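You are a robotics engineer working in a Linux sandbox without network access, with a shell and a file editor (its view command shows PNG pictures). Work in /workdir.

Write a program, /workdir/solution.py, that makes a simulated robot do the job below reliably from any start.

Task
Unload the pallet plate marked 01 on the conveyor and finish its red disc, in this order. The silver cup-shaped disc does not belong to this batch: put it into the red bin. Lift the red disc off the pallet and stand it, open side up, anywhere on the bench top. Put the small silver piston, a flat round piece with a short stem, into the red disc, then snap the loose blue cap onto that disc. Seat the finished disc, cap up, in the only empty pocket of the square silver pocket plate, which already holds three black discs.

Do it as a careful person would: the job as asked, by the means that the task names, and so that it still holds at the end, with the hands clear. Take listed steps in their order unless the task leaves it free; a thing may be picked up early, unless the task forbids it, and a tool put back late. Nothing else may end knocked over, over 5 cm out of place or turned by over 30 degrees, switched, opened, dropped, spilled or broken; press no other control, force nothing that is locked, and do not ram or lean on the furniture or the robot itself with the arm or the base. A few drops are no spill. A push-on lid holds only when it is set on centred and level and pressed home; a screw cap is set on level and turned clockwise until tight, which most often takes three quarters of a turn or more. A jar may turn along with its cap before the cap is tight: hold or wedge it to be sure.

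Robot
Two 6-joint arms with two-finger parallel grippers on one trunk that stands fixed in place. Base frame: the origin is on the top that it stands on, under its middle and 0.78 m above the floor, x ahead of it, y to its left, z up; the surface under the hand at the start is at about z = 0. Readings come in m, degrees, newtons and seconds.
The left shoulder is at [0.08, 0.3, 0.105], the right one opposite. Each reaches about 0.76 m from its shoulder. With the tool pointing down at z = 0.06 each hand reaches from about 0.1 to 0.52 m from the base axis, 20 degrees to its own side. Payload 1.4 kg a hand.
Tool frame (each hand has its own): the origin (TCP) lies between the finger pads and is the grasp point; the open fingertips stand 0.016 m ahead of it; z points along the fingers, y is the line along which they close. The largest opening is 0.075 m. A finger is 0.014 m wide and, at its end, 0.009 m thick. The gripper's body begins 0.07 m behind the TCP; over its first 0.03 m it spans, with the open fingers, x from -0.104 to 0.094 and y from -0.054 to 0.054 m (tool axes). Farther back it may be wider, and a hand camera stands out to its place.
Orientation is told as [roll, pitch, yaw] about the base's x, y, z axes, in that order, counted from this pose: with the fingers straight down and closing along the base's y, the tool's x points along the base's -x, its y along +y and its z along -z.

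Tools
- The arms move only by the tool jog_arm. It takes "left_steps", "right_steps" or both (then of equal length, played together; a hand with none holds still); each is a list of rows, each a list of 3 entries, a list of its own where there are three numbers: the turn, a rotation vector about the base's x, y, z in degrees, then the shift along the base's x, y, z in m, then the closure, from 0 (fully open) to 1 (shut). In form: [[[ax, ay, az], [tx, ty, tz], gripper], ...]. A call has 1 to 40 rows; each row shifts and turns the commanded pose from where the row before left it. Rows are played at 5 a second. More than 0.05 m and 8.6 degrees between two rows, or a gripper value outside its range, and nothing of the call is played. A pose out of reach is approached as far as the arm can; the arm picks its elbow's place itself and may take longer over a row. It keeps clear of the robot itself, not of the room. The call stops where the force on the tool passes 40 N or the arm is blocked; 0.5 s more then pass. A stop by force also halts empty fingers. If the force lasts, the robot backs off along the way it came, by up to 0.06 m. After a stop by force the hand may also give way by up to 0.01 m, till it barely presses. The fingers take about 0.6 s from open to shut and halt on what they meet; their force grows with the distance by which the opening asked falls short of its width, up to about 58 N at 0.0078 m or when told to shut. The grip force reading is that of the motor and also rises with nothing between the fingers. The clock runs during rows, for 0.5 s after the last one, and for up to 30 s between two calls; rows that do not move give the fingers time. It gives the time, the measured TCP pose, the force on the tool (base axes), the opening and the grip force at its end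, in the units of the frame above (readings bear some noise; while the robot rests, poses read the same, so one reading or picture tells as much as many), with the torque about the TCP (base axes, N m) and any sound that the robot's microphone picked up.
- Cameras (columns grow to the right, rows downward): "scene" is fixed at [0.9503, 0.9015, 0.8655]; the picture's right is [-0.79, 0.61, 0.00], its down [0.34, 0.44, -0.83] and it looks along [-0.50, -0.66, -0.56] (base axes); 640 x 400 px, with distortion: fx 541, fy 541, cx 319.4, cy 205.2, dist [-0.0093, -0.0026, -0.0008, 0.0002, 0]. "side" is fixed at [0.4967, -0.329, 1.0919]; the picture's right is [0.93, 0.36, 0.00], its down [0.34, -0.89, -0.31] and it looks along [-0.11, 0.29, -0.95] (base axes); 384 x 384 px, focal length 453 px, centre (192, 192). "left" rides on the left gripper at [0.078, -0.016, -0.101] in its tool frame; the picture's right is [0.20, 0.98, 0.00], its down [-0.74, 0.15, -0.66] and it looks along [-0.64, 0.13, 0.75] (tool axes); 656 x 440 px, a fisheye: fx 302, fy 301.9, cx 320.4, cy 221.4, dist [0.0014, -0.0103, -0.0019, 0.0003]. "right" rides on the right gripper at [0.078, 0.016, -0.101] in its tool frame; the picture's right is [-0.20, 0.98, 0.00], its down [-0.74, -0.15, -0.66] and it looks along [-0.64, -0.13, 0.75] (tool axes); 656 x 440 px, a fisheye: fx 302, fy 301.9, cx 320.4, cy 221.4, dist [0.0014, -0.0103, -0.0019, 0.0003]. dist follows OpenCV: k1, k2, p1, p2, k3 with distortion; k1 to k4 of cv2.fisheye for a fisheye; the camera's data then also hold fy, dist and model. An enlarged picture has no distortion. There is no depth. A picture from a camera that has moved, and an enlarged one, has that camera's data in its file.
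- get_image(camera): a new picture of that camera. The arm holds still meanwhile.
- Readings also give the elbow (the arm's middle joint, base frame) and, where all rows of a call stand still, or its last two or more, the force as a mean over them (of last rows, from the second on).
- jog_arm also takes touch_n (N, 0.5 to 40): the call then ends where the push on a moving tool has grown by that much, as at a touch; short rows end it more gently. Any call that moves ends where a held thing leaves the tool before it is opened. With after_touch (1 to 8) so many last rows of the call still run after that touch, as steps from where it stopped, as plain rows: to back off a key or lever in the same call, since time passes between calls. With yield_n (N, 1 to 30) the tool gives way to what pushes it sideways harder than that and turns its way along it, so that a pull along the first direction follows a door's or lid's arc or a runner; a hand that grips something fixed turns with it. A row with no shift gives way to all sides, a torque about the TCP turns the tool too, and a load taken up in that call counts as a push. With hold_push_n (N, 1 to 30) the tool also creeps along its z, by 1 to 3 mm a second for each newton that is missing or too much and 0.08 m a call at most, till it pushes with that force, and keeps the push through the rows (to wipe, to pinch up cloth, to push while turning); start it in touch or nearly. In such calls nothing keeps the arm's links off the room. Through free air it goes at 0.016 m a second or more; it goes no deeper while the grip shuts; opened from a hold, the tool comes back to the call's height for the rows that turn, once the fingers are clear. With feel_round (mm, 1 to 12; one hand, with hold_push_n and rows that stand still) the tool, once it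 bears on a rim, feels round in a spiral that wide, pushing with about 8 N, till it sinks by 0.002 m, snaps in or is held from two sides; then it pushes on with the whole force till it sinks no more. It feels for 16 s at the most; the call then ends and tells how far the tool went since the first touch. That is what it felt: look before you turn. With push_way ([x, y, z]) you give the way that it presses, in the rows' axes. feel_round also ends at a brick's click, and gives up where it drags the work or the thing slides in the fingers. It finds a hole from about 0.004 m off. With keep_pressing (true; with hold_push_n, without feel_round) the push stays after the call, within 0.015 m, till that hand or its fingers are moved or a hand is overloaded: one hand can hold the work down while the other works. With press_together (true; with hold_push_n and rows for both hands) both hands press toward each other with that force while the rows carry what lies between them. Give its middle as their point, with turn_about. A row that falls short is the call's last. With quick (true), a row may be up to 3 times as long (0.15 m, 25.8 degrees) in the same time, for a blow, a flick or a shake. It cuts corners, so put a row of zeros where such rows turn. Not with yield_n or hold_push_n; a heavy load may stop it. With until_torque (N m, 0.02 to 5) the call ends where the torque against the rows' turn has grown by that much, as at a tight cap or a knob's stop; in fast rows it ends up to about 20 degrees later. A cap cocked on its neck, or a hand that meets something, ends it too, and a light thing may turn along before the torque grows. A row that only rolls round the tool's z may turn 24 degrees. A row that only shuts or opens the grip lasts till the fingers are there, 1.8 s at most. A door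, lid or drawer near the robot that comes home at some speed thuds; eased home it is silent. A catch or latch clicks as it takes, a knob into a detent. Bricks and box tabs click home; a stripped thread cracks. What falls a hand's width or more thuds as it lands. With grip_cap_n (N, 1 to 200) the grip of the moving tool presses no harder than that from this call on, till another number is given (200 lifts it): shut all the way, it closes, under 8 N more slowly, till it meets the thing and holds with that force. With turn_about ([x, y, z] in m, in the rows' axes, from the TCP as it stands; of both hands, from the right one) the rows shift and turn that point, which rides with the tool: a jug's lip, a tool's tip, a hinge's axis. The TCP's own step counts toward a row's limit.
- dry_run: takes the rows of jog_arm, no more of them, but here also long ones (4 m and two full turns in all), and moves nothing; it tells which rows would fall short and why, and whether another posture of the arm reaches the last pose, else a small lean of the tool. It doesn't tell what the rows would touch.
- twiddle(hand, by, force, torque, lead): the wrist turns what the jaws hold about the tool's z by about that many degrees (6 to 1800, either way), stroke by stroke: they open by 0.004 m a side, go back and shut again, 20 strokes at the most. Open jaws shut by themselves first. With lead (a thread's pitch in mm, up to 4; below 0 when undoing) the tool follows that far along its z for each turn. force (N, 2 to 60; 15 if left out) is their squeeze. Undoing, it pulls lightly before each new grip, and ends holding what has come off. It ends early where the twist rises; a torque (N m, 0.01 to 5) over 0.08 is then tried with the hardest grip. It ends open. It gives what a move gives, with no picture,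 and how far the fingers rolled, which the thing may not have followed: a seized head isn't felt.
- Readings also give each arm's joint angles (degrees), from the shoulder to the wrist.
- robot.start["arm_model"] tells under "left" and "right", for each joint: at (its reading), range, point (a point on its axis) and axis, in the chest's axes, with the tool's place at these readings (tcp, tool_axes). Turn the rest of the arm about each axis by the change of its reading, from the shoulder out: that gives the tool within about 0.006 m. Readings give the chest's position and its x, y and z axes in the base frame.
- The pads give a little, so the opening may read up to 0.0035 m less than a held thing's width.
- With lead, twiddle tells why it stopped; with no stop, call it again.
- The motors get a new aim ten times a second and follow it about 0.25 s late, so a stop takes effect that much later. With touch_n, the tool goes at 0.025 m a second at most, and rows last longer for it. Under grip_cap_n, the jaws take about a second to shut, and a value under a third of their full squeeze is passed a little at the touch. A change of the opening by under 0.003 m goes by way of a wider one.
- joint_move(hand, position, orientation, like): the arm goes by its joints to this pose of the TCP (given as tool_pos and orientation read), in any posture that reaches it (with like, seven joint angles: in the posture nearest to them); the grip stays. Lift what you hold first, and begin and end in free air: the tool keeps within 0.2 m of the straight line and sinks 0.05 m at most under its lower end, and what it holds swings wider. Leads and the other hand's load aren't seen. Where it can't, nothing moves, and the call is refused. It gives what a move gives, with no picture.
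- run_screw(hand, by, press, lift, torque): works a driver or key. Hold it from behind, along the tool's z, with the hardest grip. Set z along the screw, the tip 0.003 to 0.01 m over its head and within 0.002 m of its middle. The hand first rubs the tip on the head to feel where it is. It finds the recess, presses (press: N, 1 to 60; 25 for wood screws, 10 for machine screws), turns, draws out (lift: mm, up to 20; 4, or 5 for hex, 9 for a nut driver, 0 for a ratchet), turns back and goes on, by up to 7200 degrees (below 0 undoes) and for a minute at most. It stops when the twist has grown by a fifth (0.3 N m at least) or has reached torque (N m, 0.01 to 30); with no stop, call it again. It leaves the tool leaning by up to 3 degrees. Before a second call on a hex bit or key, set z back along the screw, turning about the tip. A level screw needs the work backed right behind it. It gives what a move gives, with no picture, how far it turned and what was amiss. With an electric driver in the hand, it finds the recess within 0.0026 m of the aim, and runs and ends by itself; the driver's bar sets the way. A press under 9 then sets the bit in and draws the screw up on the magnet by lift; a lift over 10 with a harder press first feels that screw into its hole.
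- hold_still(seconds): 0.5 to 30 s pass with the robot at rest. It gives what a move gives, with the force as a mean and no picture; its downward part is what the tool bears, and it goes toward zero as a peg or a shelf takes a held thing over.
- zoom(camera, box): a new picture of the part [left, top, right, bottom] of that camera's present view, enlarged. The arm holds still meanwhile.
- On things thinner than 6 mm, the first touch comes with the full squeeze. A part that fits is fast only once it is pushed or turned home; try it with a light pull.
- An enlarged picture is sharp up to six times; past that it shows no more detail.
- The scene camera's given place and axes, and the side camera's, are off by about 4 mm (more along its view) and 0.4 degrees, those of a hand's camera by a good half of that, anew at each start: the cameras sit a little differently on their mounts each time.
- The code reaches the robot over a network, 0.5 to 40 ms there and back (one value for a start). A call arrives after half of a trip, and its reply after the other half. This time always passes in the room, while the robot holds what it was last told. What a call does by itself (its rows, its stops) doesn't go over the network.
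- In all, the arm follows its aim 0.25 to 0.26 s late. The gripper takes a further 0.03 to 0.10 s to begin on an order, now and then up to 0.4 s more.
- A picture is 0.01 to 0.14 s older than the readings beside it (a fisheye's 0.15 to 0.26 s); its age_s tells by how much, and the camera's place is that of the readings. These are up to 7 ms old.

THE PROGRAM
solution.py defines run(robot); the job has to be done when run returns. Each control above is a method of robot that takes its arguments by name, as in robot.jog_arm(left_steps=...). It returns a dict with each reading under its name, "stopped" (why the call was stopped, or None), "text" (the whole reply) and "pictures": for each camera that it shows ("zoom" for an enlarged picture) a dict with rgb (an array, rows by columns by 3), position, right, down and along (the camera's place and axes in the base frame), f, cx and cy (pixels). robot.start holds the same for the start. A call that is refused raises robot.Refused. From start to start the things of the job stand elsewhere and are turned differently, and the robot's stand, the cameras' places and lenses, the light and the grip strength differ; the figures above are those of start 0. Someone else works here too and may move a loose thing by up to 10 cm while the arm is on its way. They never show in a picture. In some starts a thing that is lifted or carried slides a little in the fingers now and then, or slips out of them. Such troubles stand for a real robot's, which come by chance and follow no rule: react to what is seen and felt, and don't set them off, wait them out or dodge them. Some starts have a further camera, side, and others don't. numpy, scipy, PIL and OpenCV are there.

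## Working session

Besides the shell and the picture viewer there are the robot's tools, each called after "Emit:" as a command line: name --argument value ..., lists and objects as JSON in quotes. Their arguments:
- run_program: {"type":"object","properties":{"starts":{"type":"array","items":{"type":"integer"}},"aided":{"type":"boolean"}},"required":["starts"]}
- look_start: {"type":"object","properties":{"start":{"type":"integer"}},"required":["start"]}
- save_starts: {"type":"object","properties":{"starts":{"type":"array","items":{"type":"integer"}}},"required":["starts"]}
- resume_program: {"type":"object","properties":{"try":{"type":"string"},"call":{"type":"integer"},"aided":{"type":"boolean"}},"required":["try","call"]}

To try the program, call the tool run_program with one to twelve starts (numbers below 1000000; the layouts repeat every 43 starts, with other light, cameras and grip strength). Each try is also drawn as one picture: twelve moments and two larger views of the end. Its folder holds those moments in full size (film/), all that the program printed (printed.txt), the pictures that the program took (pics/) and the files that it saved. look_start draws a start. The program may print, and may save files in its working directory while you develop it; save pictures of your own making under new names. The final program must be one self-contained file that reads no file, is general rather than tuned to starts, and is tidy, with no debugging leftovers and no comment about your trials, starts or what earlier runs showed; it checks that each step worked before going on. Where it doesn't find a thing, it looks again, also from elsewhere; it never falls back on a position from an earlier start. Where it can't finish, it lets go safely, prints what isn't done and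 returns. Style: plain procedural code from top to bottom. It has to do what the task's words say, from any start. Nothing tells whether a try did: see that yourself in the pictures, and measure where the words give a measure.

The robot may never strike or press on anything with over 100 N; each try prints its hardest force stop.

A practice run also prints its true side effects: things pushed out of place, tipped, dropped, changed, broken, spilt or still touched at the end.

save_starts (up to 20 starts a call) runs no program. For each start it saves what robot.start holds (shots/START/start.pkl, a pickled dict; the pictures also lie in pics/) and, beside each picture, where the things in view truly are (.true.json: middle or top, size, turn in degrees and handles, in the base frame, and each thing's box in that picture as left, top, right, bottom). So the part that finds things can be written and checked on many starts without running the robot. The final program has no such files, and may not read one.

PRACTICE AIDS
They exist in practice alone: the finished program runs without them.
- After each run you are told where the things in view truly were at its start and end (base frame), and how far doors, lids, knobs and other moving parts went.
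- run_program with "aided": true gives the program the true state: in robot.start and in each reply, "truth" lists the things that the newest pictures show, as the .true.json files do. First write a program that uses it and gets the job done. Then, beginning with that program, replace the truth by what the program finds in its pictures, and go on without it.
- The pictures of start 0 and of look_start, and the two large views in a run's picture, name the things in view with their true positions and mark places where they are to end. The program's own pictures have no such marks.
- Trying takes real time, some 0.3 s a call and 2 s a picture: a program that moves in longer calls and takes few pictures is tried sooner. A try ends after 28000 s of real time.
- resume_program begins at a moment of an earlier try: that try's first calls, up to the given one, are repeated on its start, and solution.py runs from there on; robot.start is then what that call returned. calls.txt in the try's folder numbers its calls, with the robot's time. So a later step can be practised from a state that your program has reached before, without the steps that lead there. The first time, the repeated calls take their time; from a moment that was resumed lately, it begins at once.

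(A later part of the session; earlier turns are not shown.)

```bash
cd /workdir; cat src/p7_steps.py src/p9_job.py src/dbg.py; cat dev/final.py; cat dev/sum.py
```

```text
# -------------------------------------------------------------------- steps

def discard_silver_disc(job):
    """put the silver disc into the red bin"""
    if not job.pallet and not find_pallet(job) or "bin" not in job.places and not search(job, ["bin"]):
        return False
    hands = [hand for hand in HANDS if apart(job.places["bin"], arm_base(job, hand)) < 0.55] or HANDS
    name = "silver disc on the pallet" if "silver disc on the pallet" in job.places else "silver disc"
    plan = find(job, name, DISC_GRIP, hands)
    if not plan or not take(job, plan, name, DISC_GRIP):
        return False
    hand = plan.hand
    plan = find(job, "bin", DISC_GRIP, [hand], tilts=range(plan.tilt - 20, plan.tilt + 21, 5))
    if not plan or not gripping(job):
        return False
    axes = plan.axes[0]
    for _ in range(3):
        middle = job.places["bin"]
        if not travel(job, hand, hover_over(middle, axes), axes):
            return False
        move(job, hand, tcp_over(middle, axes, 0.07), axes, step=0.015)
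        if confirm(job, wide_view(job, hand), "bin", middle) and apart(job.places["bin"], middle) < 0.02:
            break
        if apart(job.places["bin"], middle) < 0.05:
            job.places["bin"] = (job.places["bin"] + middle) / 2
    else:
        return False
    if not gripping(job):
        return False
    lower(job, hand, 0.046, force=6, step=0.004, clear=0.035)
    release(job, 0.004)
    back_out(job, hand)
    return True


def stand_red_disc(job):
    """stand the red disc on the bench"""
    name = "red disc on the pallet" if "red disc on the pallet" in job.places else "red disc"
    return onto_bench(job, name, ["piston", "cap", "pocket"])


def sunk(job):
    """How far the held part's foot is below the red disc's rim."""
    return job.places["red disc"][2] + 0.025 - held_pose(job)[0][2]


def tip_piston_in(job, axis):
    """Dip the piston's near edge into the bore, draw it against the near wall and level it about that edge.

    The edge is kept at one depth throughout: leaning on the rim would swing the piston in the fingers.
    """
    hand, rim = job.held.hand, job.places["red disc"] + 0.025 * UP
    ahead = facing(pose(job, hand)[1])
    side = np.cross(UP, ahead)
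    if not carry_to(job, rim + 0.006 * ahead + 0.007 * UP, axis, 0.0008):
        say('BUMP', 'hook')
        return
    for count, (turn, draw) in enumerate(LEVELLING):
        foot, axis = held_pose(job)
        edge = foot - 0.0145 * np.cross(side, axis)
        down = np.clip(0.8 * (edge[2] - rim[2] + 0.0042), -0.002, 0.002 if count else 0.005)
        play(job, {hand: [(np.radians(turn) * side, -MM * draw * ahead - down * UP)]}, turn_about=(edge - pose(job, hand)[0]).tolist())
    say('levelled', held_pose(job)[0] - rim, lean(held_pose(job)[1]))
    if sunk(job) < 0.008:
        lower(job, hand, 0.009 - sunk(job))
    job.places["red disc"] += (held_pose(job)[0] - rim) * FLAT


def leave_bore(job, hand):
    """Let the piston slide down. Open fingers would wedge in the bore, so they leave it shut, once nothing is between them."""
    job.held = None
    squeeze(job, hand, 0.011)
    for _ in range(4):
        squeeze(job, hand, 0)
        say('opened', opening(job, hand))
        if opening(job, hand) < 0.0015:
            break
        squeeze(job, hand, 0.011)
        raise_by(job, hand, 0.004, step=0.002)
    raise_by(job, hand, 0.028)
    back_out(job, hand)


def piston_inside(job):
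    """Whether the last close view of the red disc shows its far wall red down to where a grey floor begins."""
    view, foot = job.close, job.places["red disc"]
    rim = max(redness(view, foot, [17.5], [25], range(0, 360, 20)), redness(view, foot, [20], [8, 12], range(140, 221, 20)))
    wall = redness(view, foot, [15], range(14, 18), range(-30, 31, 10))
    floor = redness(view, foot, [9, 10, 11], [11], [-80, -70, -60, -50, 50, 60, 70, 80])
    say('inside', rim, wall, floor)
    tru('piston', 'disc')
    return floor < 0.45 * rim < wall


def inspect_red_disc(job):
    return find(job, "red disc", PISTON_GRIP, tilts=SMALL_TILTS)


def insert_piston(job):
    """put the piston into the red disc"""
    if "piston" not in job.places or "red disc" not in job.places:
        if not inspect_red_disc(job):
            return False
        if piston_inside(job):
            return True
    if not fetch(job, "piston", PISTON_GRIP, "red disc", MIDDLE_TILTS) or not bring(job, "red disc"):
        return False
    hand, axis = job.held.hand, tipped_axis(job)
    for _ in range(5):
        if not line_up(job, "red disc", 0.048 * UP, 0.002, looks=1, axis=axis):
            return False
        tip_piston_in(job, axis)
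        if not holding(job):
            return False
        say("tip_piston_in", 'sunk', sunk(job) * 1e3)
        tru('piston', 'disc')
        if sunk(job) > 0.0058:
            leave_bore(job, hand)
            return inspect_red_disc(job) and piston_inside(job)
        raise_by(job, hand, 0.012, step=0.002)
    return False


def set_cap_on(job):
    """Lay the loose cap on the red disc, centred and level, with a first light push."""
    if not fetch(job, "cap", CAP_GRIP, "red disc", SMALL_TILTS) or not bring(job, "red disc"):
        return False
    if not piston_inside(job):
        job.done.remove(insert_piston)
        return False
    job.places["covered disc"] = job.places["red disc"]
    if not line_up(job, "covered disc", 0.04 * UP, 0.002, looks=1):
        return False
    line_up(job, "covered disc", 0.028 * UP, 0.0006)
    if not holding(job):
        return False
    hand = job.held.hand
    job.snapped = False
    lower(job, hand, 0.012, clear=0.002)
    press(job, hand, 8)
    say('cap sunk', sunk(job) * 1e3, job.snapped)
    tru('piston', 'cap')
    release(job)
    del job.places["red disc"]
    return True


def centre_cap(job, hand, axes):
    """Cap and disc are equally wide, so a light pinch of both from two sides brings the cap to the middle."""
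    for twist in (-40, 40):
        turned = rotation(np.radians(twist) * UP) @ axes
        set_opening(job, hand, DISC_GRIP.opening)
        settle(job, hand, tcp_over(job.places["covered disc"], turned, 0.04), turned, 0.002)
        lower(job, hand, 0.025, force=8, step=0.004, clear=0.02)
        squeeze(job, hand, 0, grip_cap_n=10)
        squeeze(job, hand, DISC_GRIP.opening)
        raise_by(job, hand, 0.035)
        measure(job, hand, "covered disc", job.places["covered disc"])


def press_cap_home(job, hand, axes, force):
    """Push on the middle of the cap with shut fingers."""
    set_opening(job, hand, 0)
    settle(job, hand, tcp_over(job.places["covered disc"] + 0.004 * facing(axes), axes, 0.037), axes, 0.0015)
    lower(job, hand, 0.014, clear=0.004)
    press(job, hand, force)
    say('pressed', job.snapped)
    tru('piston', 'cap')
    raise_by(job, hand, 0.003, step=0.001)
    raise_by(job, hand, 0.03)


def snap_cap(job):
    """snap the loose cap onto the red disc"""
    if "covered disc" not in job.places and "red disc" not in job.places and not search(job, ["covered disc"]):
        return False
    if "red disc" in job.places:
        if not set_cap_on(job):
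            return False
        hand = job.busy
        axes = pose(job, hand)[1]
    else:
        plan = find(job, "covered disc", DISC_GRIP, tilts=SMALL_TILTS)
        if not plan:
            return False
        hand, axes = plan.hand, plan.axes[0]
    for force in (15, 20, 30):
        if job.snapped or measure(job, hand, "covered disc", job.places["covered disc"]) is None:
            break
        view, foot = job.close, job.places["covered disc"]
        if redness(view, foot, [17.5], [25], range(-90, 91, 20)) > 0.5 * redness(view, foot, [20], [8, 12], range(140, 221, 20)):
            job.places["red disc"] = job.places.pop("covered disc")
            return False
        if force > 15 or locate(view, "finished disc", foot, reach=3, depth=0.03).fit < 0.8:
            say('centre cap')
            centre_cap(job, hand, axes)
        press_cap_home(job, hand, axes, force)
    done = job.snapped and measure(job, hand, "finished disc", job.places["covered disc"]) is not None
    tru('piston', 'disc', 'cap')
    back_out(job, hand)
    return done


def tip_disc_in(job, axis):
    """Dip the disc's near edge into the pocket, draw it against the near wall, and slide it down that wall."""
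    hand, floor = job.held.hand, job.places["pocket"]
    ahead = facing(pose(job, hand)[1])
    goal = floor + 0.0045 * ahead + 0.015 * UP
    if not carry_to(job, goal, axis):
        # The pallet overhangs the deepest pockets: go down short of it, then in as far as it lets the hand.
        say('BUMP overhang')
        shift(job, hand, -0.008 * ahead, step=0.002)
        carry_to(job, goal - 0.011 * ahead + 0.002 * UP, axis)
        shift(job, hand, goal - held_pose(job)[0], step=0.001, touch_n=8)
        shift(job, hand, -0.002 * ahead, step=0.001)
    for _ in range(3):
        foot = held_pose(job)[0]
        lower(job, hand, 0.011, clear=0.004)
        say('lowered', foot - floor, held_pose(job)[0] - floor)
        if held_pose(job)[0][2] < foot[2] - 0.002:
            break
        shift(job, hand, -0.003 * ahead, step=0.001)
    beyond = np.clip((foot - floor) @ ahead, 0, 0.0045)
    shift(job, hand, -(beyond + 0.006) * ahead + 0.0005 * UP, step=0.001)
    shift(job, hand, 0.0005 * ahead - 0.01 * UP, step=0.001, touch_n=9)
    shift(job, hand, -0.004 * ahead, step=0.001)
    say('in pocket', held_pose(job)[0] - floor, beyond * 1e3)


def seat_disc(job):
    """seat the finished disc in the empty pocket"""
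    if "finished disc" not in job.places and not onto_bench(job, "finished disc", ["pocket"]):
        return False
    if not find(job, "pocket", DISC_GRIP) or not fetch(job, "finished disc", FINISHED_GRIP, "pocket") or not bring(job, "pocket"):
        return False
    hand, axis = job.held.hand, tipped_axis(job)
    if not line_up(job, "pocket", 0.037 * axis, 0.003, axis=axis):
        return False
    tip_disc_in(job, axis)
    (pos, axes), floor = pose(job, hand), job.places["pocket"]
    if not holding(job) or held_pose(job)[0][2] > floor[2] + 0.011:
        shun(job, hand, floor, axes)
        return False
    release(job, 0.004)
    seated = measure(job, hand, "seated disc", floor, reach=8) is not None
    back_out(job, hand)
    seated = seated or measure(job, hand, "seated disc", floor, reach=8) is not None
    tru('piston', 'disc', 'cap')
    if not seated and job.failures.count(seat_disc) < TRIES - 1:
        set_opening(job, hand, FINISHED_GRIP.opening)
        if settle(job, hand, pos + 0.035 * UP, axes, 0.002) and settle(job, hand, pos + 0.003 * UP, axes, 0.002):
            shut_on(job, hand, "finished disc", floor + 0.005 * UP, FINISHED_GRIP, tilt_of(axes))
        raise_by(job, hand, 0.035)
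    return seated


def new_job(robot):
    start = robot.start
    job = SimpleNamespace(
        robot=robot, readings=dict(start), arms=start["arm_model"], chest=np.array(start["chest position"]),
        offset={}, doubt={}, calibrations=dict.fromkeys(HANDS, 0), closure={}, mount={}, camera_shift={}, shift_votes={}, lens={},
        views=[], places={}, tipped={}, held=None, pallet=None, done=[], failures=[], shunned=[], close=None, busy=None, snapped=False)
    for hand in HANDS:
        job.offset[hand], job.doubt[hand], job.closure[hand] = np.zeros(7), np.diag(OFFSET_SPREAD ** 2), 0.0
        pos, axes = read_pose(start, hand)
        eye, facing = camera_pose(start["pictures"][hand])
        job.mount[hand] = (eye - pos) @ axes, axes.T @ facing
        job.camera_shift[hand], job.shift_votes[hand] = STILL, np.zeros(len(CAMERA_SHIFTS))
        job.lens[hand] = make_view(job, hand, start["pictures"][hand])
    return job


def free_hands(job):
    """Set down what is still held, and lift both hands clear."""
    if gripping(job):
        put_down(job, ["red disc"])
    if gripping(job):
        lower(job, job.held.hand, held_pose(job)[0][2] + 0.01, step=0.004)
        release(job)
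    for hand in HANDS:
        back_out(job, hand)


def run(robot):
    job = new_job(robot)
    search(job, ["red disc on the pallet", "bin", "pocket", "cap", "piston"], least=2)
    steps = [discard_silver_disc, stand_red_disc, insert_piston, snap_cap, seat_disc]
    while len(job.done) < len(steps):
        step = next(step for step in steps if step not in job.done)
        say('=====', step.__name__)
        if step(job):
            job.done.append(step)
            continue
        free_hands(job)
        job.failures.append(step)
        if job.failures.count(step) == TRIES:
            break
    for hand in HANDS:
        park(job, hand)
    for step in steps:
        if step not in job.done:
            print("Not done:", step.__doc__)


# ---- dev only
import pickle as _pk, time as _time
class _Log:
    def __init__(s,robot): s.r=robot; s.L=[('start',{},_strip(robot.start))]; s.Refused=robot.Refused; s.start=robot.start; s.truth={}; s.note(robot.start)
    def note(s,r):
        for t in r.get('truth') or []:
            s.truth.setdefault(t['name'],[]).append((len(s.L)-1,t))
    def __getattr__(s,n):
        def f(**k):
            t0=_time.time(); r=getattr(s.r,n)(**k); s.L.append((n,k,dict(_strip(r),real=_time.time()-t0))); s.note(r)
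            ex=[l for l in (r.get('text') or '').split('\n') if l and not l.startswith(('left_','right_','chest','time_s','left joints','right joints'))] if n not in('zoom','get_image') else []
            ex=[l for l in ex if not l.startswith('stops so far')]
            if ex and "every row is in reach" not in ex[0]: say('      #',' | '.join(ex)[:260])
            return r
        return f
def _strip(r):
    r=dict(r)
    if r.get('pictures'): r['pictures']={c:{k:v for k,v in p.items() if k!='rgb'} for c,p in r['pictures'].items()}
    return r
_RB=[None]; _EX=[]
def say(*a):
    a=[np.round(x*1e3,1).tolist() if isinstance(x,np.ndarray) else round(float(x),3) if isinstance(x,(float,np.floating)) else x for x in a]
    print(len(_RB[0].L)-1 if _RB[0] else 0,*a,file=open('out.txt','a'))
def keep(tag,**k): _EX.append((len(_RB[0].L)-1,tag,k))
_run=run
def run(robot):
    rb=_RB[0]=_Log(robot); t=_time.time(); c=_time.process_time()
    try: _run(rb)
    finally:
        say('real',_time.time()-t,'cpu',_time.process_time()-c); _pk.dump((rb.L,_EX),open('log.pkl','wb'))
def _near(name,foot):
    key={'finished':'disc','tipped':'disc','covered':'disc','seated':'disc','red':'disc','silver':'disc','pocket':'silver plate second pocket'}.get(name.split()[0],name); best=None
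    L=_RB[0].truth.get(key,[]); L=[t for c,t in L if c==L[-1][0]]
    for t in L:
        p=np.array(t.get('centre',t.get('top')))*1.0
        if 'foot_top_z' in t: p[2]=t['foot_top_z'][0]
        if best is None or np.linalg.norm(p-foot)<np.linalg.norm(best[0]-foot): best=(p,t.get('tilt'))
    return best
def show(view,tag,s,guess,name=None):
    name=name or tag; b=_near(name,s.foot); name=tag if tag in SHAPES else name
    say('   fit',view.hand[0],tag,s.fit,s.foot,'ax',np.degrees(s.axis[:2]).round(1).tolist(),'d',s.foot-guess,*(['err',np.round((s.foot-b[0])*1e3).astype(int).tolist(),b[1]] if b else []))
    keep('fit',name=name,label=tag,fit=s.fit,px=outline(view,SHAPES[name].edges,s.foot,s.axis)[0],guess=(guess-view.eye)@view.axes,foot=(s.foot-view.eye)@view.axes,axis=s.axis@view.axes,up=UP@view.axes,usable=np.packbits(view.usable))
def tru(*names):
    r=_RB[0].L[-1][2].get('truth') or []
    say('   TRUE',[(t['name'],t['centre'],t['tilt']) for t in r if t['name'] in names and t['centre'][2]<.1 and not(t['name']=='disc' and t['size'][2]<.024)])
"""Final build: the sources without the development lines."""
import glob,re,ast
text=''.join(open(f).read() for f in sorted(glob.glob('/workdir/src/p?_*.py')))
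lines=[l for l in text.split('\n') if not re.match(r'\s*(say|show|keep|tru)\(',l)]
text='\n'.join(lines).rstrip('\n')+'\n'
text=re.sub(r'\n{4,}','\n\n\n',text)
ast.parse(text)
open('/workdir/tmp/final.py','w').write(text)
print(len(text.split('\n')),'lines; longest',max(map(len,text.split('\n'))))
import sys,glob,re
for run in sorted(glob.glob('/workdir/runs/'+sys.argv[1]+'*')):
    try: T=open(run+'/out.txt').read().split('\n')
    except Exception: print(run,'no log'); continue
    ev=[]
    for l in T:
        n=l.split(' ')[0]
        if '=====' in l: ev.append(n+':'+l.split()[-1].split('_')[0].upper())
        elif 'LOST' in l: ev.append(n+':LOST-'+l.split()[2])
        elif 'BUMP' in l: ev.append(n+':BUMP-'+l.split()[2])
        elif 'thud' in l: ev.append(n+':thud')
        elif 'gripped' in l and float(l.split('[')[0].split()[-1])<.003: ev.append(n+':missed')
        elif 'piston_in sunk' in l: ev.append(l.split()[1][:3]+'%.0f'%float(l.split()[-1]))
        elif 'cap sunk' in l: ev.append('cap%.1f'%float(l.split()[-2])+l.split()[-1][0])
        elif ' pressed ' in l: ev.append('press'+l.split()[-1][0])
        elif 'centre cap' in l: ev.append('centre')
        elif 'in pocket' in l: ev.append('pk'+l.split('pocket ')[1].replace(' ',''))
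        elif ' turn ' in l and '#' not in l: ev.append(n+':turn')
        elif 'set down' in l: ev.append('down')
        elif 'BLOCKED' in l: ev.append('blk')
        elif '#' in l and 'stopped' in l and 'changed by as much' not in l and 'left the tool' not in l: ev.append(n+':STOP('+l.split('): ')[-1][:30]+')')
        elif '#' in l and 'out of reach' in l: ev.append(n+':reach')
        elif ' plan ' in l and '#' not in l:
            c=float(l.split(']')[-1].split()[0])
            if c>.8: ev.append(n+':risk%.1f'%c)
        elif ' real ' in l: ev.append('| %s calls %.0fs'%(n,float(l.split()[2])))
    print(run.split('/')[-1],' '.join(ev))
```

```bash
cd /workdir; cat src/p5_find.py src/p3_spot.py
```

```text
# ------------------------------------------------------------------ finding

def measure(job, hand, name, guess, reach=12, depth=0.06):
    """The foot of a thing that stands upright near guess, from an enlarged picture; None where it does not."""
    shape = SHAPES[name]
    view = close_view(job, hand, guess + MM * shape.height / 2 * UP, MM * (shape.radius + reach + 12))
    return view and measure_in(job, view, name, guess, reach, depth)


def measure_in(job, view, name, guess, reach=12, depth=0.06):
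    shape = SHAPES[name]
    if job.held and job.held.hand == view.hand:
        hide_held(job, view)
    form = "piston from above" if name == "piston" and lean(unit(view.eye - guess)) < 25 else name
    flat = form in ("pocket", "piston from above")
    sighting = locate(view, form, guess, reach=reach, depth=depth, give=1 if flat else 4)
    sight_line = sighting.foot - view.eye
    if 0.4 < sighting.fit < 0.9 and not flat:
        slope = np.clip((shape.level - sighting.foot[2]) / apart(sight_line, STILL), -0.12, 0.12)
        again = locate(view, name, sighting.foot, unit(UP + slope * unit(sight_line * FLAT)), reach=4, depth=0.03)
        sighting = max(sighting, again, key=lambda one: one.fit)
    show(view, name, sighting, guess)
    if not plausible(job, view, name, sighting):
        return None
    if flat:
        # A soft rim tells its distance poorly, so its known height counts too: the more, the steeper the view.
        look = unit(sight_line)
        sighting.foot += look * look[2] * (shape.level - sighting.foot[2]) / (look[2] ** 2 + 0.25)
    elif not propped(job, view, name, sighting):
        calibrate(job, view, sighting, shape.level, 4.0 if name in ("piston", "covered disc") else 0.7 if sighting.fit > 0.9 else 2.0)
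    job.places[name], job.close = sighting.foot, view
    job.tipped.pop(name, None)
    say('     ->', sighting.foot, 'offset', job.offset[view.hand].round(1).tolist())
    return sighting.foot


def propped(job, view, name, sighting):
    """Whether a disc has come down on something low, as only a hand that has seen the bench's level can tell."""
    return (name in ("silver disc", "red disc", "finished disc") and job.calibrations[view.hand] > 1
            and sighting.fit > 0.78 and lean(sighting.axis) < 20 and OFF_BENCH < sighting.foot[2] < 0.03)


def plausible(job, view, name, sighting):
    """Whether a fit is good, upright, at the right height, and not that of a thing with a like outline."""
    shape, sight_line = SHAPES[name], sighting.foot - view.eye
    height = view.eye[2] + sight_line @ sighting.axis - shape.level
    standing = lean(sighting.axis) < 9 and abs(height) < 0.009 + 0.035 * np.linalg.norm(sight_line)
    if sighting.fit < LEAST_FIT.get(name, 0.72) or not (standing or propped(job, view, name, sighting)):
        return False
    if name == "cap":
        return abs(height) < 0.015
    if name == "pocket":
        return shows_empty(view, sighting.foot)
    if name == "seated disc":
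        low, high = (redness(view, sighting.foot, [20], [level], range(150, 211, 10)) for level in (1.5, 14))
        say('   seated', low, high, height * 1e3, lean(sighting.axis))
        return lean(sighting.axis) < 4.5 and (low < 0.6 * high or height < 0.003)
    if name == "red disc":
        return not shows_base(view, sighting.foot, sighting.axis, shape.height)
    if name == "silver disc on the pallet":
        return abs(apart(sighting.foot, job.places["red disc on the pallet"]) - SEAT_PITCH) < 0.01
    return True


def measure_tipped(job, hand, name, guess):
    """The place under the middle of a disc that lies on its side or its open end; its axis goes into job.tipped."""
    shape = SHAPES["tipped " + name]
    view = close_view(job, hand, guess + 0.017 * UP, 0.048)
    if not view:
        return None
    fits = []
    for axis in [UP] + [heading(bearing(view.eye - guess) + turn) for turn in range(-75, 76, 30)]:
        fit = locate(view, "tipped " + name, guess + 0.017 * UP - MM * shape.height / 2 * axis, axis, reach=14, depth=0.09, give=15)
        fit.middle = fit.foot + MM * shape.height / 2 * fit.axis
        if abs(lean(fit.axis) - lean(axis)) < 8 and abs(fit.middle[2] - 0.017) < 0.016:
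            fits.append(fit)
    best = max(fits, key=lambda fit: fit.fit, default=None)
    if not best or best.fit < 0.65:
        return None
    show(view, "tipped " + name, best, guess, name)
    reversed_end = shows_base(view, best.foot, best.axis, shape.height)
    say('   face', reversed_end, lean(best.axis))
    if lean(best.axis) < 45 and (not reversed_end or name == "silver disc"):
        return measure_in(job, view, name, best.foot, reach=4, depth=0.03)
    job.tipped[name] = -best.axis if reversed_end else best.axis
    job.places[name] = best.middle * FLAT
    return job.places[name]


def confirm(job, view, name, near=None):
    """Measure what the wide view just taken seems to show, if so asked only near a place; tells whether it is the thing."""
    seen = places(job, view, name)
    if near is not None:
        seen = sorted(((score - 2 * apart(place, near), place) for score, place in seen if apart(place, near) < 0.16),
                      key=lambda entry: -entry[0])
    elif name == "pocket":
        seen = [(score, place) for score, place in seen if among_black_discs(view, place)]
    say('confirm', view.hand, name, near, [(round(float(s), 2), (1e3 * p).round().tolist()) for s, p in seen])
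    if name == "bin":
        job.places.update((name, place) for _, place in seen[:1])
        return bool(seen)
    for place, reach in [(place, 8) for _, place in seen[:2]] + [(near, 24)] * (near is not None):
        if measure(job, view.hand, name, place, reach, depth=0.12) is not None:
            return True
        if "tipped " + name in SHAPES and not job.held and measure_tipped(job, view.hand, name, place) is not None:
            return True
    return False


def search(job, names, least=0):
    """Sweep both hand cameras over the bench, at least so many times, until they have shown all these things."""
    for hand in HANDS:
        back_out(job, hand)
        set_opening(job, hand, 0)
    for name in names:
        job.places.pop(name, None)
    for count, (*bearings, tilt) in enumerate(SWEEPS, 1):
        play(job, {hand: route_rows(job, hand, *station(job, hand, yaw, tilt=tilt)) for hand, yaw in zip(HANDS, bearings)})
        for hand in HANDS:
            view = wide_view(job, hand)
            for name in names:
                if name not in job.places:
                    confirm(job, view, name)
        if count >= least and all(name in job.places for name in names):
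            return True
    return False


def sight(job, hand, name, axes):
    """Hover over a thing's last place, take a fresh look round, and measure the thing; it is forgotten if it is not near."""
    guess = job.places.pop(name)
    lookout, arm = (hover_over(guess, axes), axes), guess - arm_base(job, hand)
    if guess[2] > HOVER:
        lookout = station(job, hand, bearing(arm), min(0.44, apart(arm, STILL) - 0.1), 0.29, 43)
    if not travel(job, hand, *lookout):
        shun(job, hand, guess, axes, 3)
        return False
    view = wide_view(job, hand)
    if name == "silver disc on the pallet":
        confirm(job, view, "red disc on the pallet", job.places["red disc on the pallet"])
    found = confirm(job, view, name, guess)
    if not found:
        shun(job, hand, guess, axes)
    return found


def find(job, name, grip, hands=HANDS, onward=(), tilts=ALL_TILTS):
    """Find and measure a thing, upright, with the hand that suits it best; returns that hand's plan, or None."""
    radius, looked = CLEARED.get(name, 0.03), None
    for _ in range(12):
        if name not in job.places and not search(job, [name]):
            return None
        if name in job.tipped:
            if not turn_over(job, name):
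                return None
            looked = None
            continue
        plan = choose(job, hands, [(job.places[name], radius + 0.015 * (looked is None)), *onward], grip, tilts, looked or job.busy)
        if not plan or plan.hand == looked:
            return plan
        looked = plan.hand if sight(job, plan.hand, name, plan.axes[0]) else None
    return None


def find_pallet(job):
    """Measure both discs on the pallet; they also tell where the pallet and the conveyor are in the way."""
    plan = find(job, "red disc on the pallet", DISC_GRIP)
    if not plan or not confirm(job, job.views[-1], "silver disc on the pallet"):
        return False
    red, silver = job.places["red disc on the pallet"], job.places["silver disc on the pallet"]
    # The conveyor runs across in front of the robot; two seats this close tell its skew only to a few degrees.
    skew = bearing(red - silver) % 180 - 90
    job.pallet = SimpleNamespace(origin=(red + silver) / 2 * FLAT, axes=rotation(UP * np.radians(skew - np.clip(skew, -4, 4))))
    return True
# ------------------------------------------- first sightings in a wide view

def ring(radius, count=24):
    return radius * np.array([heading(yaw) for yaw in np.arange(count) * 360 / count])


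def on_level(view, wanted, height, reach=0.6):
    """Where every other one of the wanted pixels meets the level at this height."""
    looks = rays(view, 2 * np.argwhere((wanted & (view.usable > 0))[::2, ::2])[:, ::-1])
    drop = view.eye[2] - height
    looks = looks[looks[:, 2] < -abs(drop) / reach]
    return view.eye - looks * drop / looks[:, 2:]


def peaks(places, scores, least):
    """The best few places that lie apart, each after its score."""
    found, scores = [], scores.copy()
    while len(found) < 3 and len(scores) and scores.max() > least:
        found.append((scores.max(), places[scores.argmax()]))
        scores[apart(places, found[-1][1]) < 0.04] = -1
    return found


def coloured_places(view, wanted, shape, height):
    """Feet of the coloured patches whose size puts them near this height."""
    count, patches, stats, middles = cv2.connectedComponentsWithStats((wanted & (view.usable > 0)).astype(np.uint8))
    found = []
    for (_, _, wide, tall, area), middle in zip(stats[1:], middles[1:]):
        look = rays(view, middle)
        if area < 120 or area < 0.45 * wide * tall or look[2] > -0.1:
            continue
        angle = np.arccos(look @ view.axes[:, 2])
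        face = np.pi * shape.radius ** 2 * -look[2] + 1.6 * shape.radius * shape.height * np.hypot(*look[:2])
        distance = MM * view.focal[0] * np.sqrt(face / (area * np.sinc(angle / np.pi)))
        foot = view.eye + distance * look - MM * shape.height / 2 * UP
        if abs(foot[2] - height) < 0.02 + 0.08 * distance and distance < 0.65:
            found.append((1 - abs(foot[2] - height) / 0.05, foot))
        elif height == 0 and 0.7 < (view.eye[2] - foot[2]) / view.eye[2] < 1.45 and view.eye[2] < -0.55 * look[2]:
            found.append((0.0, (view.eye - look * (view.eye[2] - MM * shape.height / 2) / look[2]) * FLAT))
    return found


def grey_places(view, radius, height):
    """Feet of small round things without colour that stand mostly clear on the bench."""
    middles = on_level(view, (view.bare == 0) & (np.abs(view.colour[..., 1:]).max(2) < 0.25), MM * height)
    clear = look_up(view.bare, project(view, middles[:, None] + ring(MM * (1.2 * radius + 9)))).mean(1)
    filled = 1 - look_up(view.bare, project(view, middles[:, None] + ring(MM * 0.6 * radius, 8))).mean(1)
    shades = look_up(view.colour, project(view, middles[:, None] + ring(MM * 0.7 * radius, 8)))
    likely = (clear > 0.35) & (filled > 0.7) & (np.median(shades[..., 0], 1) > -0.8) & (np.abs(shades[..., 1:]).max((1, 2)) < 0.35)
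    rim = round_shape(radius, 0, 0, [(radius, 0, -180, 172, 0, ANY)]).edges[::2]
    scores = scan(view, view.slopes, rim, middles[likely], UP) + 0.3 * clear[likely]
    return peaks(middles[likely] * FLAT, scores, 0.5)


def pocket_places(view):
    """Floors of the round pockets that make a square with three dark discs."""
    dark = cv2.blur(((view.colour[..., 0] < -0.9) | (view.colour[..., 2] - view.colour[..., 1] > 0.7)).astype(np.float32), (11, 11))
    rims = on_level(view, (dark < 0.3) & (np.abs(view.colour[..., 1]) < 0.25)
                    & (ndimage.minimum_filter(view.bare, 45) == 0), PLATE_TOP)
    beside = look_up(dark, project(view, rims[:, None] + ring(POCKET_PITCH) + 0.012 * UP))
    opposite = look_up(dark, project(view, rims[:, None] + ring(POCKET_PITCH * 2 ** 0.5) + 0.012 * UP))
    square = np.minimum(opposite, np.minimum(np.roll(beside, 3, 1), np.roll(beside, -3, 1))).max(1)
    likely = (square > 0.4) & (beside.mean(1) < 0.45) & (apart(rims, STILL) < WORK_RADIUS)
    floors = rims[likely] * FLAT + POCKET_FLOOR * UP
    return peaks(floors, scan(view, view.slopes, SHAPES["pocket"].edges[::4], floors, UP) + 0.2 * square[likely], 0.5)


def among_black_discs(view, floor):
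    """Whether the outlines of three black discs make a square with a pocket, whose distance is known only roughly."""
    floors = view.eye + (floor - view.eye) * np.linspace(0.82, 1.18, 13)[:, None, None]
    beside, opposite = (scan(view, view.slopes, SHAPES["black disc"].edges[::3], (floors + ring(radius, 144)).reshape(-1, 3), UP)
                        for radius in (POCKET_PITCH, POCKET_PITCH * 2 ** 0.5))
    beside, opposite = (ndimage.maximum_filter(scores.reshape(13, 144), 3, mode=("nearest", "wrap")) for scores in (beside, opposite))
    say('   among', (opposite + np.roll(beside, 18, 1) + np.roll(beside, -18, 1)).max() / 3)
    return (opposite + np.roll(beside, 18, 1) + np.roll(beside, -18, 1)).max() / 3 > 0.28


def bin_places(view):
    """Middles of the bin's floor that make its silhouette cover a brick-red patch."""
    brick = (view.colour[..., 1] > 0.3) & (np.abs(view.colour[..., 2] + 0.14) < 0.17) & (view.usable > 0)
    count, patches, stats, middles = cv2.connectedComponentsWithStats(
        cv2.morphologyEx(brick.astype(np.uint8), cv2.MORPH_CLOSE, np.ones((5, 5))))
    corners = np.array([[x, y, z] for x, z in BIN_PROFILE for y in (-BIN_HALF_WIDTH, 0, BIN_HALF_WIDTH)])
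    usable, found = view.usable[::2, ::2] > 0, []
    for label in np.flatnonzero(stats[1:, cv2.CC_STAT_AREA] > 900) + 1:
        look, patch = rays(view, middles[label]), patches[::2, ::2] == label
        if look[2] > -0.3:
            continue

        def misfit(state):
            hull = project(view, state * FLAT + corners @ rotation(UP * state[2] * 10).T) / 2
            cover = np.zeros(patch.shape, np.uint8)
            cv2.fillConvexPoly(cover, cv2.convexHull(np.clip(8 * hull, -9999, 9999).astype(np.int32)), 1, shift=3)
            cover = (cover > 0) & usable
            return -(cover & patch).sum() / (cover | patch).sum()

        start = (view.eye - look * (view.eye[2] - 0.025) / look[2]) * FLAT
        starts = [start + UP * yaw / 10 for yaw in np.arange(6) * np.pi / 3]
        best = min((minimize(misfit, state, method="Nelder-Mead", options=dict(
            initial_simplex=state + 0.025 * np.eye(4)[:, 1:], xatol=1e-3, fatol=5e-3)) for state in starts), key=lambda fit: fit.fun)
        if best.fun < -0.6:
            found.append((-best.fun, best.x * FLAT))
    return found


def silver_places(view, red):
    """Feet of grey cups that stand one seat's pitch from the red disc on its pallet."""
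    feet = red + np.vstack([ring(SEAT_PITCH + more, 400) for more in (-0.002, 0, 0.002)])
    return peaks(feet, scan(view, view.slopes, SHAPES["silver disc on the pallet"].edges, feet, UP), 0.1)


def places(job, view, name):
    """Where a wide view seems to show the thing, as (score, foot), the likeliest first."""
    shape = SHAPES.get(name)
    if name == "bin":
        found = bin_places(view)
    elif name == "pocket":
        found = pocket_places(view)
    elif name == "piston":
        found = grey_places(view, 14.5, 3)
    elif name == "silver disc":
        found = grey_places(view, 22, 12)
    elif name == "silver disc on the pallet":
        found = silver_places(view, job.places["red disc on the pallet"])
    elif name == "cap":
        found = coloured_places(view, view.colour[..., 2] - view.colour[..., 1] > 0.3, shape, 0)
    else:
        wanted = (view.colour[..., 1] > 0.5) & (view.colour[..., 2] > 0.03)
        if name in ("covered disc", "finished disc"):
            blue = cv2.dilate((view.colour[..., 2] - view.colour[..., 1] > 0.3).astype(np.uint8), np.ones((3, 3))) > 0
            wanted = ndimage.binary_propagation(wanted, mask=wanted | blue)
        found = coloured_places(view, wanted, shape, shape.level)
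    found = [(score, foot) for score, foot in found if name not in ("piston", "cap") or apart(foot, STILL) < WORK_RADIUS]
    return sorted(found, key=lambda entry: -entry[0])
```

```bash
cd /workdir; cat src/p2_see.py
```

```text
# ---------------------------------------------------------------- pictures

def project(view, points):
    """Pixels at which a view shows these places."""
    x, y, z = np.moveaxis((points - view.eye) @ view.axes, -1, 0)
    if view.fisheye is None:
        scale = 1 / np.maximum(z, 1e-3)
    else:
        radius = np.hypot(x, y) + 1e-12
        angle = np.arctan2(radius, z)
        scale = angle * np.polyval(view.fisheye, angle * angle) / radius
    return np.stack([x * scale, y * scale], -1) * view.focal + view.centre


def rays(view, pixels):
    """Directions in which a wide view's pixels look."""
    flat = (pixels - view.centre) / view.focal
    radius = np.linalg.norm(flat, axis=-1, keepdims=True)
    angle = radius
    for _ in range(3):
        angle = radius / np.polyval(view.fisheye, angle * angle)
    return np.concatenate([unit(flat) * np.sin(angle), np.cos(angle)], -1) @ view.axes.T


def look_up(image, pixels):
    """The image's values at the nearest pixels; those outside get the border's."""
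    index = np.clip(np.rint(pixels).astype(int), 0, [image.shape[1] - 1, image.shape[0] - 1])
    return image[index[..., 1], index[..., 0]]


def channels(rgb, blur):
    """Brightness, redness and blueness on a log scale, so that steps do not depend on the light."""
    log = np.log(cv2.GaussianBlur(rgb.astype(np.float32), (0, 0), blur) + 12)
    return np.dstack([log.mean(2), log[..., 0] - log[..., 1], log[..., 2] - log[..., 1]])


def slopes_of(rgb, blur):
    image = channels(rgb, blur)
    return np.stack([cv2.Sobel(image, -1, 1, 0), cv2.Sobel(image, -1, 0, 1)], 2) / 4


def hide(view, points):
    """Mark what lies behind the hull of these places as not to be used."""
    hull = cv2.convexHull(np.clip(project(view, points), -3000, 3000).astype(np.int32))
    cv2.fillConvexPoly(view.usable, hull, 0)


def drum(foot, axis, radius, low, high):
    """Points on the two rims of a cylinder, whose sizes are in mm."""
    first, second = across(axis)
    angles = np.linspace(0, 2 * np.pi, 24)[:, None]
    ring = radius * (np.cos(angles) * first + np.sin(angles) * second)
    return foot + MM * np.vstack([ring + low * axis, ring + high * axis])


def hide_held(job, view):
    held, shape = job.held, SHAPES[job.held.name]
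    foot, axis = view.tool_pos + view.tool_axes @ held.foot, view.tool_axes @ held.axis
    hide(view, drum(foot, axis, shape.radius + 1, 0, 8 if held.name == "piston" else shape.height))


def redness(view, foot, radii, heights, angles):
    """How red a view shows places round an upright axis: radii and heights in mm, angles from the far side."""
    beyond = bearing(foot - view.eye)
    points = [foot + MM * (r * heading(beyond + angle) + z * UP) for r in radii for z in heights for angle in angles]
    return np.median(look_up(channels(view.rgb, 1.5)[..., 1], project(view, np.array(points))))


def shows_base(view, foot, axis, height):
    """Whether the end of a disc that its axis points to is its base: a plain face, with no bore and no blue cap."""
    image = channels(view.rgb, 1.5)
    inner, rim, edge = (look_up(image, project(view, drum(foot, axis, radius, level, level)))
                        for radius, level in ((13.5, height), (17, height), (20, height - 2)))
    return np.percentile(np.abs(inner - rim).max(1), 70) < 0.15 and np.percentile(edge[:, 2] - edge[:, 1], 75) < 0.2


def shows_empty(view, floor):
    """Whether a pocket's floor looks like the plate round it."""
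    image = channels(view.rgb, 1.5)
    inner, outer = (project(view, drum(floor, UP, radius, level, level)) for radius, level in ((10, 3), (26, 7)))
    inner, outer = (np.median(look_up(image, pixels[np.argsort(look_up(view.usable, pixels), kind="stable")[-20:]]), 0)
                    for pixels in (inner, outer))
    say('   empty', (inner - outer).astype(float).round(2).tolist())
    return inner[0] - outer[0] > -0.8 and np.abs(inner - outer)[1:].max() < 0.3


def camera_pose(picture):
    axes = Rotation.from_matrix(np.array([picture["right"], picture["down"], picture["along"]]).T)
    return np.array(picture["position"]), axes.as_matrix()


def place_view(job, view):
    """Set a view's camera and hand to where they were, by the latest joint offsets."""
    view.eye, view.axes = corrected(job, view.hand, view.joints, *view.read)
    mount_pos, mount_axes = job.mount[view.hand]
    view.tool_axes = view.axes @ mount_axes.T
    view.tool_pos = view.eye - view.tool_axes @ mount_pos
    view.eye = view.eye + view.tool_axes @ job.camera_shift[view.hand]
    return view


def align_camera(job, view):
    """Refine where a camera sits on its hand by where it sees the dark outline of the shut fingers."""
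    levels, halves = np.array(FINGER_OUTLINE).T
    edges = [([0, side * np.interp(z, levels, halves), z], [0, side, 0]) for z in range(-20, 23, 2) for side in (1, -1)]
    edges += [([0, y, levels[-1]], [0, 0, 2]) for y in np.linspace(-1, 1, 9)]
    points, outward = MM * np.array(edges).transpose(1, 0, 2)
    points = points + [0, 0.0012 * OUTWARD[view.hand], 0] + job.camera_shift[view.hand] - CAMERA_SHIFTS[:, None]
    brightness = channels(view.rgb, 1.0)[..., 0]
    outer, inner = (cv2.remap(brightness, project(view, view.tool_pos + (points + step * outward) @ view.tool_axes.T).astype(np.float32),
                              None, cv2.INTER_LINEAR) for step in (0.4, -0.4))
    job.shift_votes[view.hand] += (outer - inner).clip(0, 1).mean(1) / (outer - inner).clip(0, 1).mean(1).max()
    job.camera_shift[view.hand] = CAMERA_SHIFTS[job.shift_votes[view.hand].argmax()]
    place_view(job, view)


def make_view(job, hand, picture):
    view = SimpleNamespace(
        hand=hand, rgb=picture["rgb"], joints=joint_angles(job, hand), read=camera_pose(picture),
        focal=np.array([picture["f"], picture.get("fy", picture["f"])]), centre=np.array([picture["cx"], picture["cy"]]),
        fisheye=np.r_[1, picture["dist"]][::-1] if picture.get("model") == "fisheye" else None)
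    place_view(job, view)
    view.usable = np.pad(np.ones(np.subtract(view.rgb.shape[:2], 6), np.uint8), 3)
    if view.fisheye is not None:
        rows, columns = np.indices(view.usable.shape)
        view.usable[np.hypot(columns - view.centre[0], rows - view.centre[1]) > LENS_ANGLE * view.focal[0]] = 0
    half = opening(job, hand) / MM / 2
    for side in (1, -1):
        for pair in zip(FINGER_COVER, FINGER_COVER[1:]):
            corners = [[x, side * (half + y), z] for z, front, back, thick in pair for x in (front, back) for y in (-1, thick)]
            hide(view, view.tool_pos + MM * np.array(corners) @ view.tool_axes.T)
    hide(view, view.tool_pos + MM * np.array([[x, y, -68] for x in (-106, 0) for y in range(-50, 51, 20)]) @ view.tool_axes.T)
    return view


def wide_view(job, hand):
    view = make_view(job, hand, job.robot.get_image(camera=hand)["pictures"][hand])
    if opening(job, hand) < 0.001:
        align_camera(job, view)
    if job.held and job.held.hand == hand:
        hide_held(job, view)
    view.slopes = slopes_of(view.rgb, 1.1)
    view.bare = bare_bench(view)
    view.colour = channels(view.rgb, 1.0)
    view.colour -= np.median(view.colour[(view.bare if view.bare.any() else view.usable) > 0], 0)
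    for earlier in job.views:
        earlier.rgb = earlier.slopes = earlier.colour = None
    job.views.append(view)
    return view


def close_view(job, hand, middle, radius):
    """An enlarged picture of the ball of this radius round middle; None where the camera does not see it."""
    lens = job.lens[hand]
    pos, axes = pose(job, hand)
    lens.eye, lens.axes = pos + axes @ job.mount[hand][0], axes @ job.mount[hand][1]
    pixel, size = project(lens, middle), np.array(lens.rgb.shape[1::-1])
    if not look_up(np.pad(np.ones(size[::-1] - 8), 4), pixel):
        return None
    half = np.clip(radius * lens.focal[0] / np.linalg.norm(middle - lens.eye), 45, 150)
    pixel = np.clip(pixel, half, size - half)
    box = [int(edge) for edge in np.r_[pixel - half, pixel + half]]
    return make_view(job, hand, job.robot.zoom(camera=hand, box=box)["pictures"]["zoom"])


def bare_bench(view):
    """Which pixels of a wide view show empty bench: those of large smooth patches."""
    edges = np.linalg.norm(view.slopes, axis=(2, 3)) > 0.05
    count, specks, stats, _ = cv2.connectedComponentsWithStats(edges.astype(np.uint8))
    edges &= (stats[:, cv2.CC_STAT_AREA] > 25)[specks]
    smooth = cv2.erode((~edges & (view.usable > 0)).astype(np.uint8), np.ones((5, 5)))
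    count, patches = cv2.connectedComponents(smooth, connectivity=4)
    near = CELLS[apart(CELLS, view.eye) < 2 * view.eye[2]]
    areas = np.bincount(look_up(patches, project(view, near)), minlength=count) * CELL ** 2
    areas[0] = 0
    return cv2.dilate((areas >= max(1e-3, min(0.03, areas.max())))[patches].astype(np.uint8), np.ones((7, 7))) & view.usable


# ------------------------------------------------------------ round things

def round_shape(radius, height, level, arcs, sides=()):
    """Edge points of a turned part, in mm from the middle of its foot, which stands at level (m).

    An arc is (radius, height, from, to, rounding, step), its angles counted from the side that
    faces the camera; a side is (radius, from, to, step). step is how the picture's channels
    change across that edge, going outward.
    """
    rows = [(r, z, np.radians(angle), 0, rounding, *step) for r, z, first, last, rounding, step in arcs
            for angle in np.linspace(first, last, max(4, int((last - first) * r / 80)))]
    rows += [(r, z, 0, side, 0, *step) for r, low, high, step in sides
             for side in (1, -1) for z in np.arange(low, high, 1.5)]
    return SimpleNamespace(radius=radius, height=height, level=level, edges=np.array(rows))


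def plain_cylinder(height):
    return round_shape(20, height, 0, [(19, 1, -80, 80, 1, ANY), (19, height - 1, 100, 260, 1, ANY), (19.6, height - 0.4, -70, 70, 0, ANY)],
                       [(19.95, 3, height - 2, ANY)])


ANY, RED, BLUE, DARK, LIGHT = (0, 0, 0), (0, -1, 0), (0, 0.7, -0.7), (1, 0, 0), (-1, 0, 0)
RED_FOOT, RED_WALL = (19, 1, -80, 80, 1, RED), (19.95, 3, 23, RED)
CAP_TOP = [(19, 28, 100, 260, 1, BLUE), (19.95, 25.1, -70, 70, 0, BLUE)]
RED_TOP = [(19, 24, 100, 260, 1, RED), (16, 24, -70, 70, -1, DARK)]
SILVER_TOP = [(19, 24, 95, 265, 1, ANY), (16, 24, -70, 70, -1, ANY)]
SHAPES = {
    "red disc": round_shape(20, 25, 0, [RED_FOOT] + RED_TOP, [RED_WALL]),
    "red disc on the pallet": round_shape(20, 25, PALLET_SEAT, RED_TOP, [(19.95, 7, 23, RED)]),
    "finished disc": round_shape(20, 29, 0, [RED_FOOT] + CAP_TOP, [RED_WALL]),
    "seated disc": round_shape(20, 29, POCKET_FLOOR, CAP_TOP, [(19.95, 10, 23, RED)]),
    "covered disc": round_shape(20, 29, 0, [RED_FOOT], [(19.95, 3, 20, RED)]),
    "silver disc": plain_cylinder(25),
    "tipped silver disc": plain_cylinder(25),
    "tipped red disc": plain_cylinder(25),
    "tipped finished disc": plain_cylinder(29),
    "silver disc on the pallet": round_shape(20, 25, PALLET_SEAT, SILVER_TOP + [(22, 4, -80, 80, 0, ANY)], [(19.95, 7, 23, ANY)]),
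    "cap": round_shape(20, 8, 0, [(19.95, 4.2, -80, 80, 0, BLUE), (19, 7, 100, 260, 1, BLUE)]),
    "piston": round_shape(15, 16, 0, [(13.75, 3.1, -90, 90, 1, DARK), (14.45, 3.8, -70, 70, 0, LIGHT),
                                      (13.45, 5.1, 110, 250, 1, ANY)], [(3.7, 8, 15, ANY)]),
    "piston from above": round_shape(15, 16, 0, [(13.45, 5.1, -180, 176, 1, ANY), (3.2, 15.5, -180, 150, 0.5, ANY)]),
    "black disc": round_shape(20, 22, POCKET_FLOOR, [(20, 7, -80, 80, 0, DARK), (19, 23, 100, 260, 1, DARK)], [(19.95, 9, 20, DARK)]),
    "pocket": round_shape(22, 7, POCKET_FLOOR, [(21.5, 6, -180, 176, 0, ANY)]),
}


def outline(view, edges, foot, axis):
    """Pixels of a shape's edge points, and their outward normals, for one foot or for many."""
    radius, height, angle, side, rounding = edges[:, :5].T[..., None]
    foot = foot[..., None, :]
    toward = view.eye - foot - ((view.eye - foot) @ axis)[..., None] * axis
    angle = angle + side * np.arccos(np.minimum(1, MM * radius / np.linalg.norm(toward, axis=-1, keepdims=True)))
    toward = unit(toward)
    sideways = np.cross(axis, toward)
    cos, sin = np.cos(angle), np.sin(angle)
    points = foot + MM * (height * axis + radius * (cos * toward + sin * sideways))
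    tangents = np.where(side, side * axis, cos * sideways - sin * toward)
    points += MM * rounding * unit(np.cross(tangents, view.eye - points))
    pixels = project(view, points)
    return pixels, unit(project(view, points + 1e-4 * tangents) - pixels)[..., ::-1] * [-1, 1]


def response(steps, wanted):
    """How strongly steps in the channels go the way that is wanted; any way counts where none is."""
    return np.where(wanted.any(-1), (steps * wanted).sum(-1), np.linalg.norm(steps, axis=-1))


def scan(view, slopes, edges, feet, axis):
    """How well a shape's outline lies on the picture's edges, for each of many places."""
    scores = []
    for some in np.array_split(feet, len(feet) // 2000 + 1):
        pixels, normals = outline(view, edges, some, axis)
        slope, normals = look_up(slopes, pixels), normals[..., None]
        over = response(slope[..., 0, :] * normals[..., 0, :] + slope[..., 1, :] * normals[..., 1, :], edges[:, 5:])
        along = np.linalg.norm(slope[..., 0, :] * normals[..., 1, :] - slope[..., 1, :] * normals[..., 0, :], axis=-1)
        worth = over / (np.abs(over) + 0.05) - 0.6 * along / (along + 0.05)
        scores.append((worth * look_up(view.usable, pixels)).mean(1))
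    return np.concatenate(scores)


def rough_foot(view, shape, guess, axis, reach, depth):
    """The place near guess at which the shape's outline best meets the picture's edges."""
    sight = guess + MM * shape.edges[0, 1] * axis - view.eye
    scale = pixels_per_mm(view, guess)
    step = max(0.7, reach / 20)
    offsets = np.arange(-reach, reach + step, step)
    offsets = np.array([(a, b) for a in offsets for b in offsets if np.hypot(a, b) <= reach]) @ across(unit(sight)) * MM
    feet = np.vstack([guess + (sight + offsets) * stretch - sight for stretch in np.arange(1 - depth, 1.001 + depth, 0.03)])
    slopes = slopes_of(view.rgb, max(0.9, 0.8 * step * scale)) * max(1, 0.9 * step * scale)
    return feet[scan(view, slopes, shape.edges[::2], feet, axis).argmax()]


def pixels_per_mm(view, place):
    spans = project(view, place + MM * np.array(across(unit(place - view.eye)))) - project(view, place)
    return np.sqrt(abs(np.linalg.det(spans)))


def locate(view, name, guess, axis=UP, reach=12, depth=0.06, give=4.0):
    """Fit a shape to an enlarged view, starting within reach (mm) of guess and about give degrees of axis.

    It returns the foot, the axis, and as fit the share of the outline that lies on edges.
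    """
    shape = SHAPES[name]
    guess = rough_foot(view, shape, guess, axis, reach, depth)
    scale = pixels_per_mm(view, guess)
    image, leans = channels(view.rgb, max(0.6, 0.12 * scale)), np.radians(across(axis))
    state = np.r_[guess / MM, 0, 0]
    step = max(0.25, 0.05 * scale)
    width = max(2, round(0.2 * scale / step))

    def draw(state):
        return outline(view, shape.edges, state[:3] * MM, unit(axis + state[3:] @ leans))

    for span in (1.5, 1.0, 0.7, 0.5):
        pixels, normals = draw(state)
        count = int(max(span * scale, 1.5) / step) + width
        offsets = np.arange(-count, count + 1) * step
        lines = pixels[:, None] + offsets[:, None] * normals[:, None]
        profiles = np.mean([cv2.remap(image, (lines + aside * scale * normals[:, None, ::-1] * [1, -1]).astype(np.float32),
                                      None, cv2.INTER_LINEAR) for aside in (-0.3, 0, 0.3)], 0)
        steps = response(profiles[:, 2 * width:] - profiles[:, :-2 * width], shape.edges[:, None, 5:])
        best, strength, shown = steps.argmax(1), steps.max(1), look_up(view.usable, pixels) > 0
        good = shown & (best > 0) & (best < steps.shape[1] - 1) & (strength > 0.03)
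        if good.sum() < 12:
            return SimpleNamespace(foot=guess, axis=axis, fit=0.0)
        found = pixels + offsets[best + width, None] * normals
        weights = np.sqrt(strength[good] / (strength[good] + 0.05))
        solution = least_squares(
            lambda x: np.r_[((draw(x)[0] - found) * normals).sum(1)[good] * weights / scale, 0.3 * x[3:] / give],
            state, loss="soft_l1" if span > 1.2 else "cauchy", f_scale=span / 3, x_scale=[1, 1, 1, give, give], max_nfev=15)
        state = solution.x
    close = np.abs(solution.fun[:-2] / weights) < max(0.3, 0.6 / scale)
    return SimpleNamespace(foot=state[:3] * MM, axis=unit(axis + state[3:] @ leans),
                           fit=close.sum() / max(shown.sum(), 0.6 * len(shown)))


def calibrate(job, view, sighting, height, axis_noise):
    """Refine the arm's joint offsets by a thing known to stand upright at this height, and move the sighting along."""
    hand = view.hand
    seen_foot, seen_axis = (sighting.foot - view.eye) @ view.axes, sighting.axis @ view.axes
    points, hinges = forward(job, hand, view.joints + job.offset[hand])[2:]
    slopes = np.radians(np.vstack([np.cross(hinges, UP).T[:2], np.cross(hinges, sighting.foot - points).T[2:]]))
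    doubt = job.doubt[hand] + np.diag((0.15 * OFFSET_SPREAD) ** 2)
    noise = np.diag([np.radians(axis_noise), np.radians(axis_noise), 0.006 * np.linalg.norm(seen_foot)]) ** 2
    gain = doubt @ slopes.T @ np.linalg.inv(slopes @ doubt @ slopes.T + noise)
    job.offset[hand][TURNING_JOINTS] -= gain @ np.r_[sighting.axis[:2], sighting.foot[2] - height]
    job.doubt[hand] = doubt - gain @ slopes @ doubt
    job.calibrations[hand] += 1
    for earlier in job.views + [view]:
        place_view(job, earlier)
    sighting.foot, sighting.axis = view.eye + view.axes @ seen_foot, view.axes @ seen_axis
```

```bash
cd /workdir; grep -h "set down" runs/04[0-6]*/out.txt | awk '{print $NF}' | tr -d ']' | sort -n | awk '{a[NR]=$1} END{print NR; for(i=1;i<=NR;i+=int(NR/15)) printf "%s ", a[i]; print ""; for(i=NR-8;i<=NR;i++) printf "%s ", a[i]; print ""}'; grep -B3 -A3 -h " turn " runs/04[0-6]*/out.txt | grep -v '#' | head -5; for f in $(grep -l " turn (" runs/*/out.txt); do echo $f; awk '/ turn \(/{t=1} t&&/set down/{print; t=0}' $f; done; cat dev/sub.py
```

```text
67
-1.9 -1.1 -0.5 0.0 0.4 0.6 1.2 1.6 1.9 2.2 2.4 2.6 2.9 3.7 4.2 5.5 7.9 
4.3 4.9 5.5 6.2 6.3 7.5 7.9 8.7 52.2 
runs/030_start20/out.txt
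67 set down [400.6, 93.7, -2.1]
runs/033_start11/out.txt
70 set down [277.5, 1.9, 1.4]
def sub(f,a,b):
    f='/workdir/src/'+[n for n in __import__('os').listdir('/workdir/src') if n.startswith(f)][0]
    s=open(f).read(); assert s.count(a)==1,(f,a,s.count(a)); open(f,'w').write(s.replace(a,b))
def func(f,name,new):
    import re
    f='/workdir/src/'+[n for n in __import__('os').listdir('/workdir/src') if n.startswith(f)][0]
    s=open(f).read(); m=re.search(r'^def '+name+r'\(.*?(?=\n\n\n|\Z)',s,re.S|re.M); assert m,name
    open(f,'w').write((s[:m.start()]+new.strip('\n')+s[m.end():]).replace('\n\n\n\n\n\n','\n\n\n').rstrip('\n')+'\n')
```

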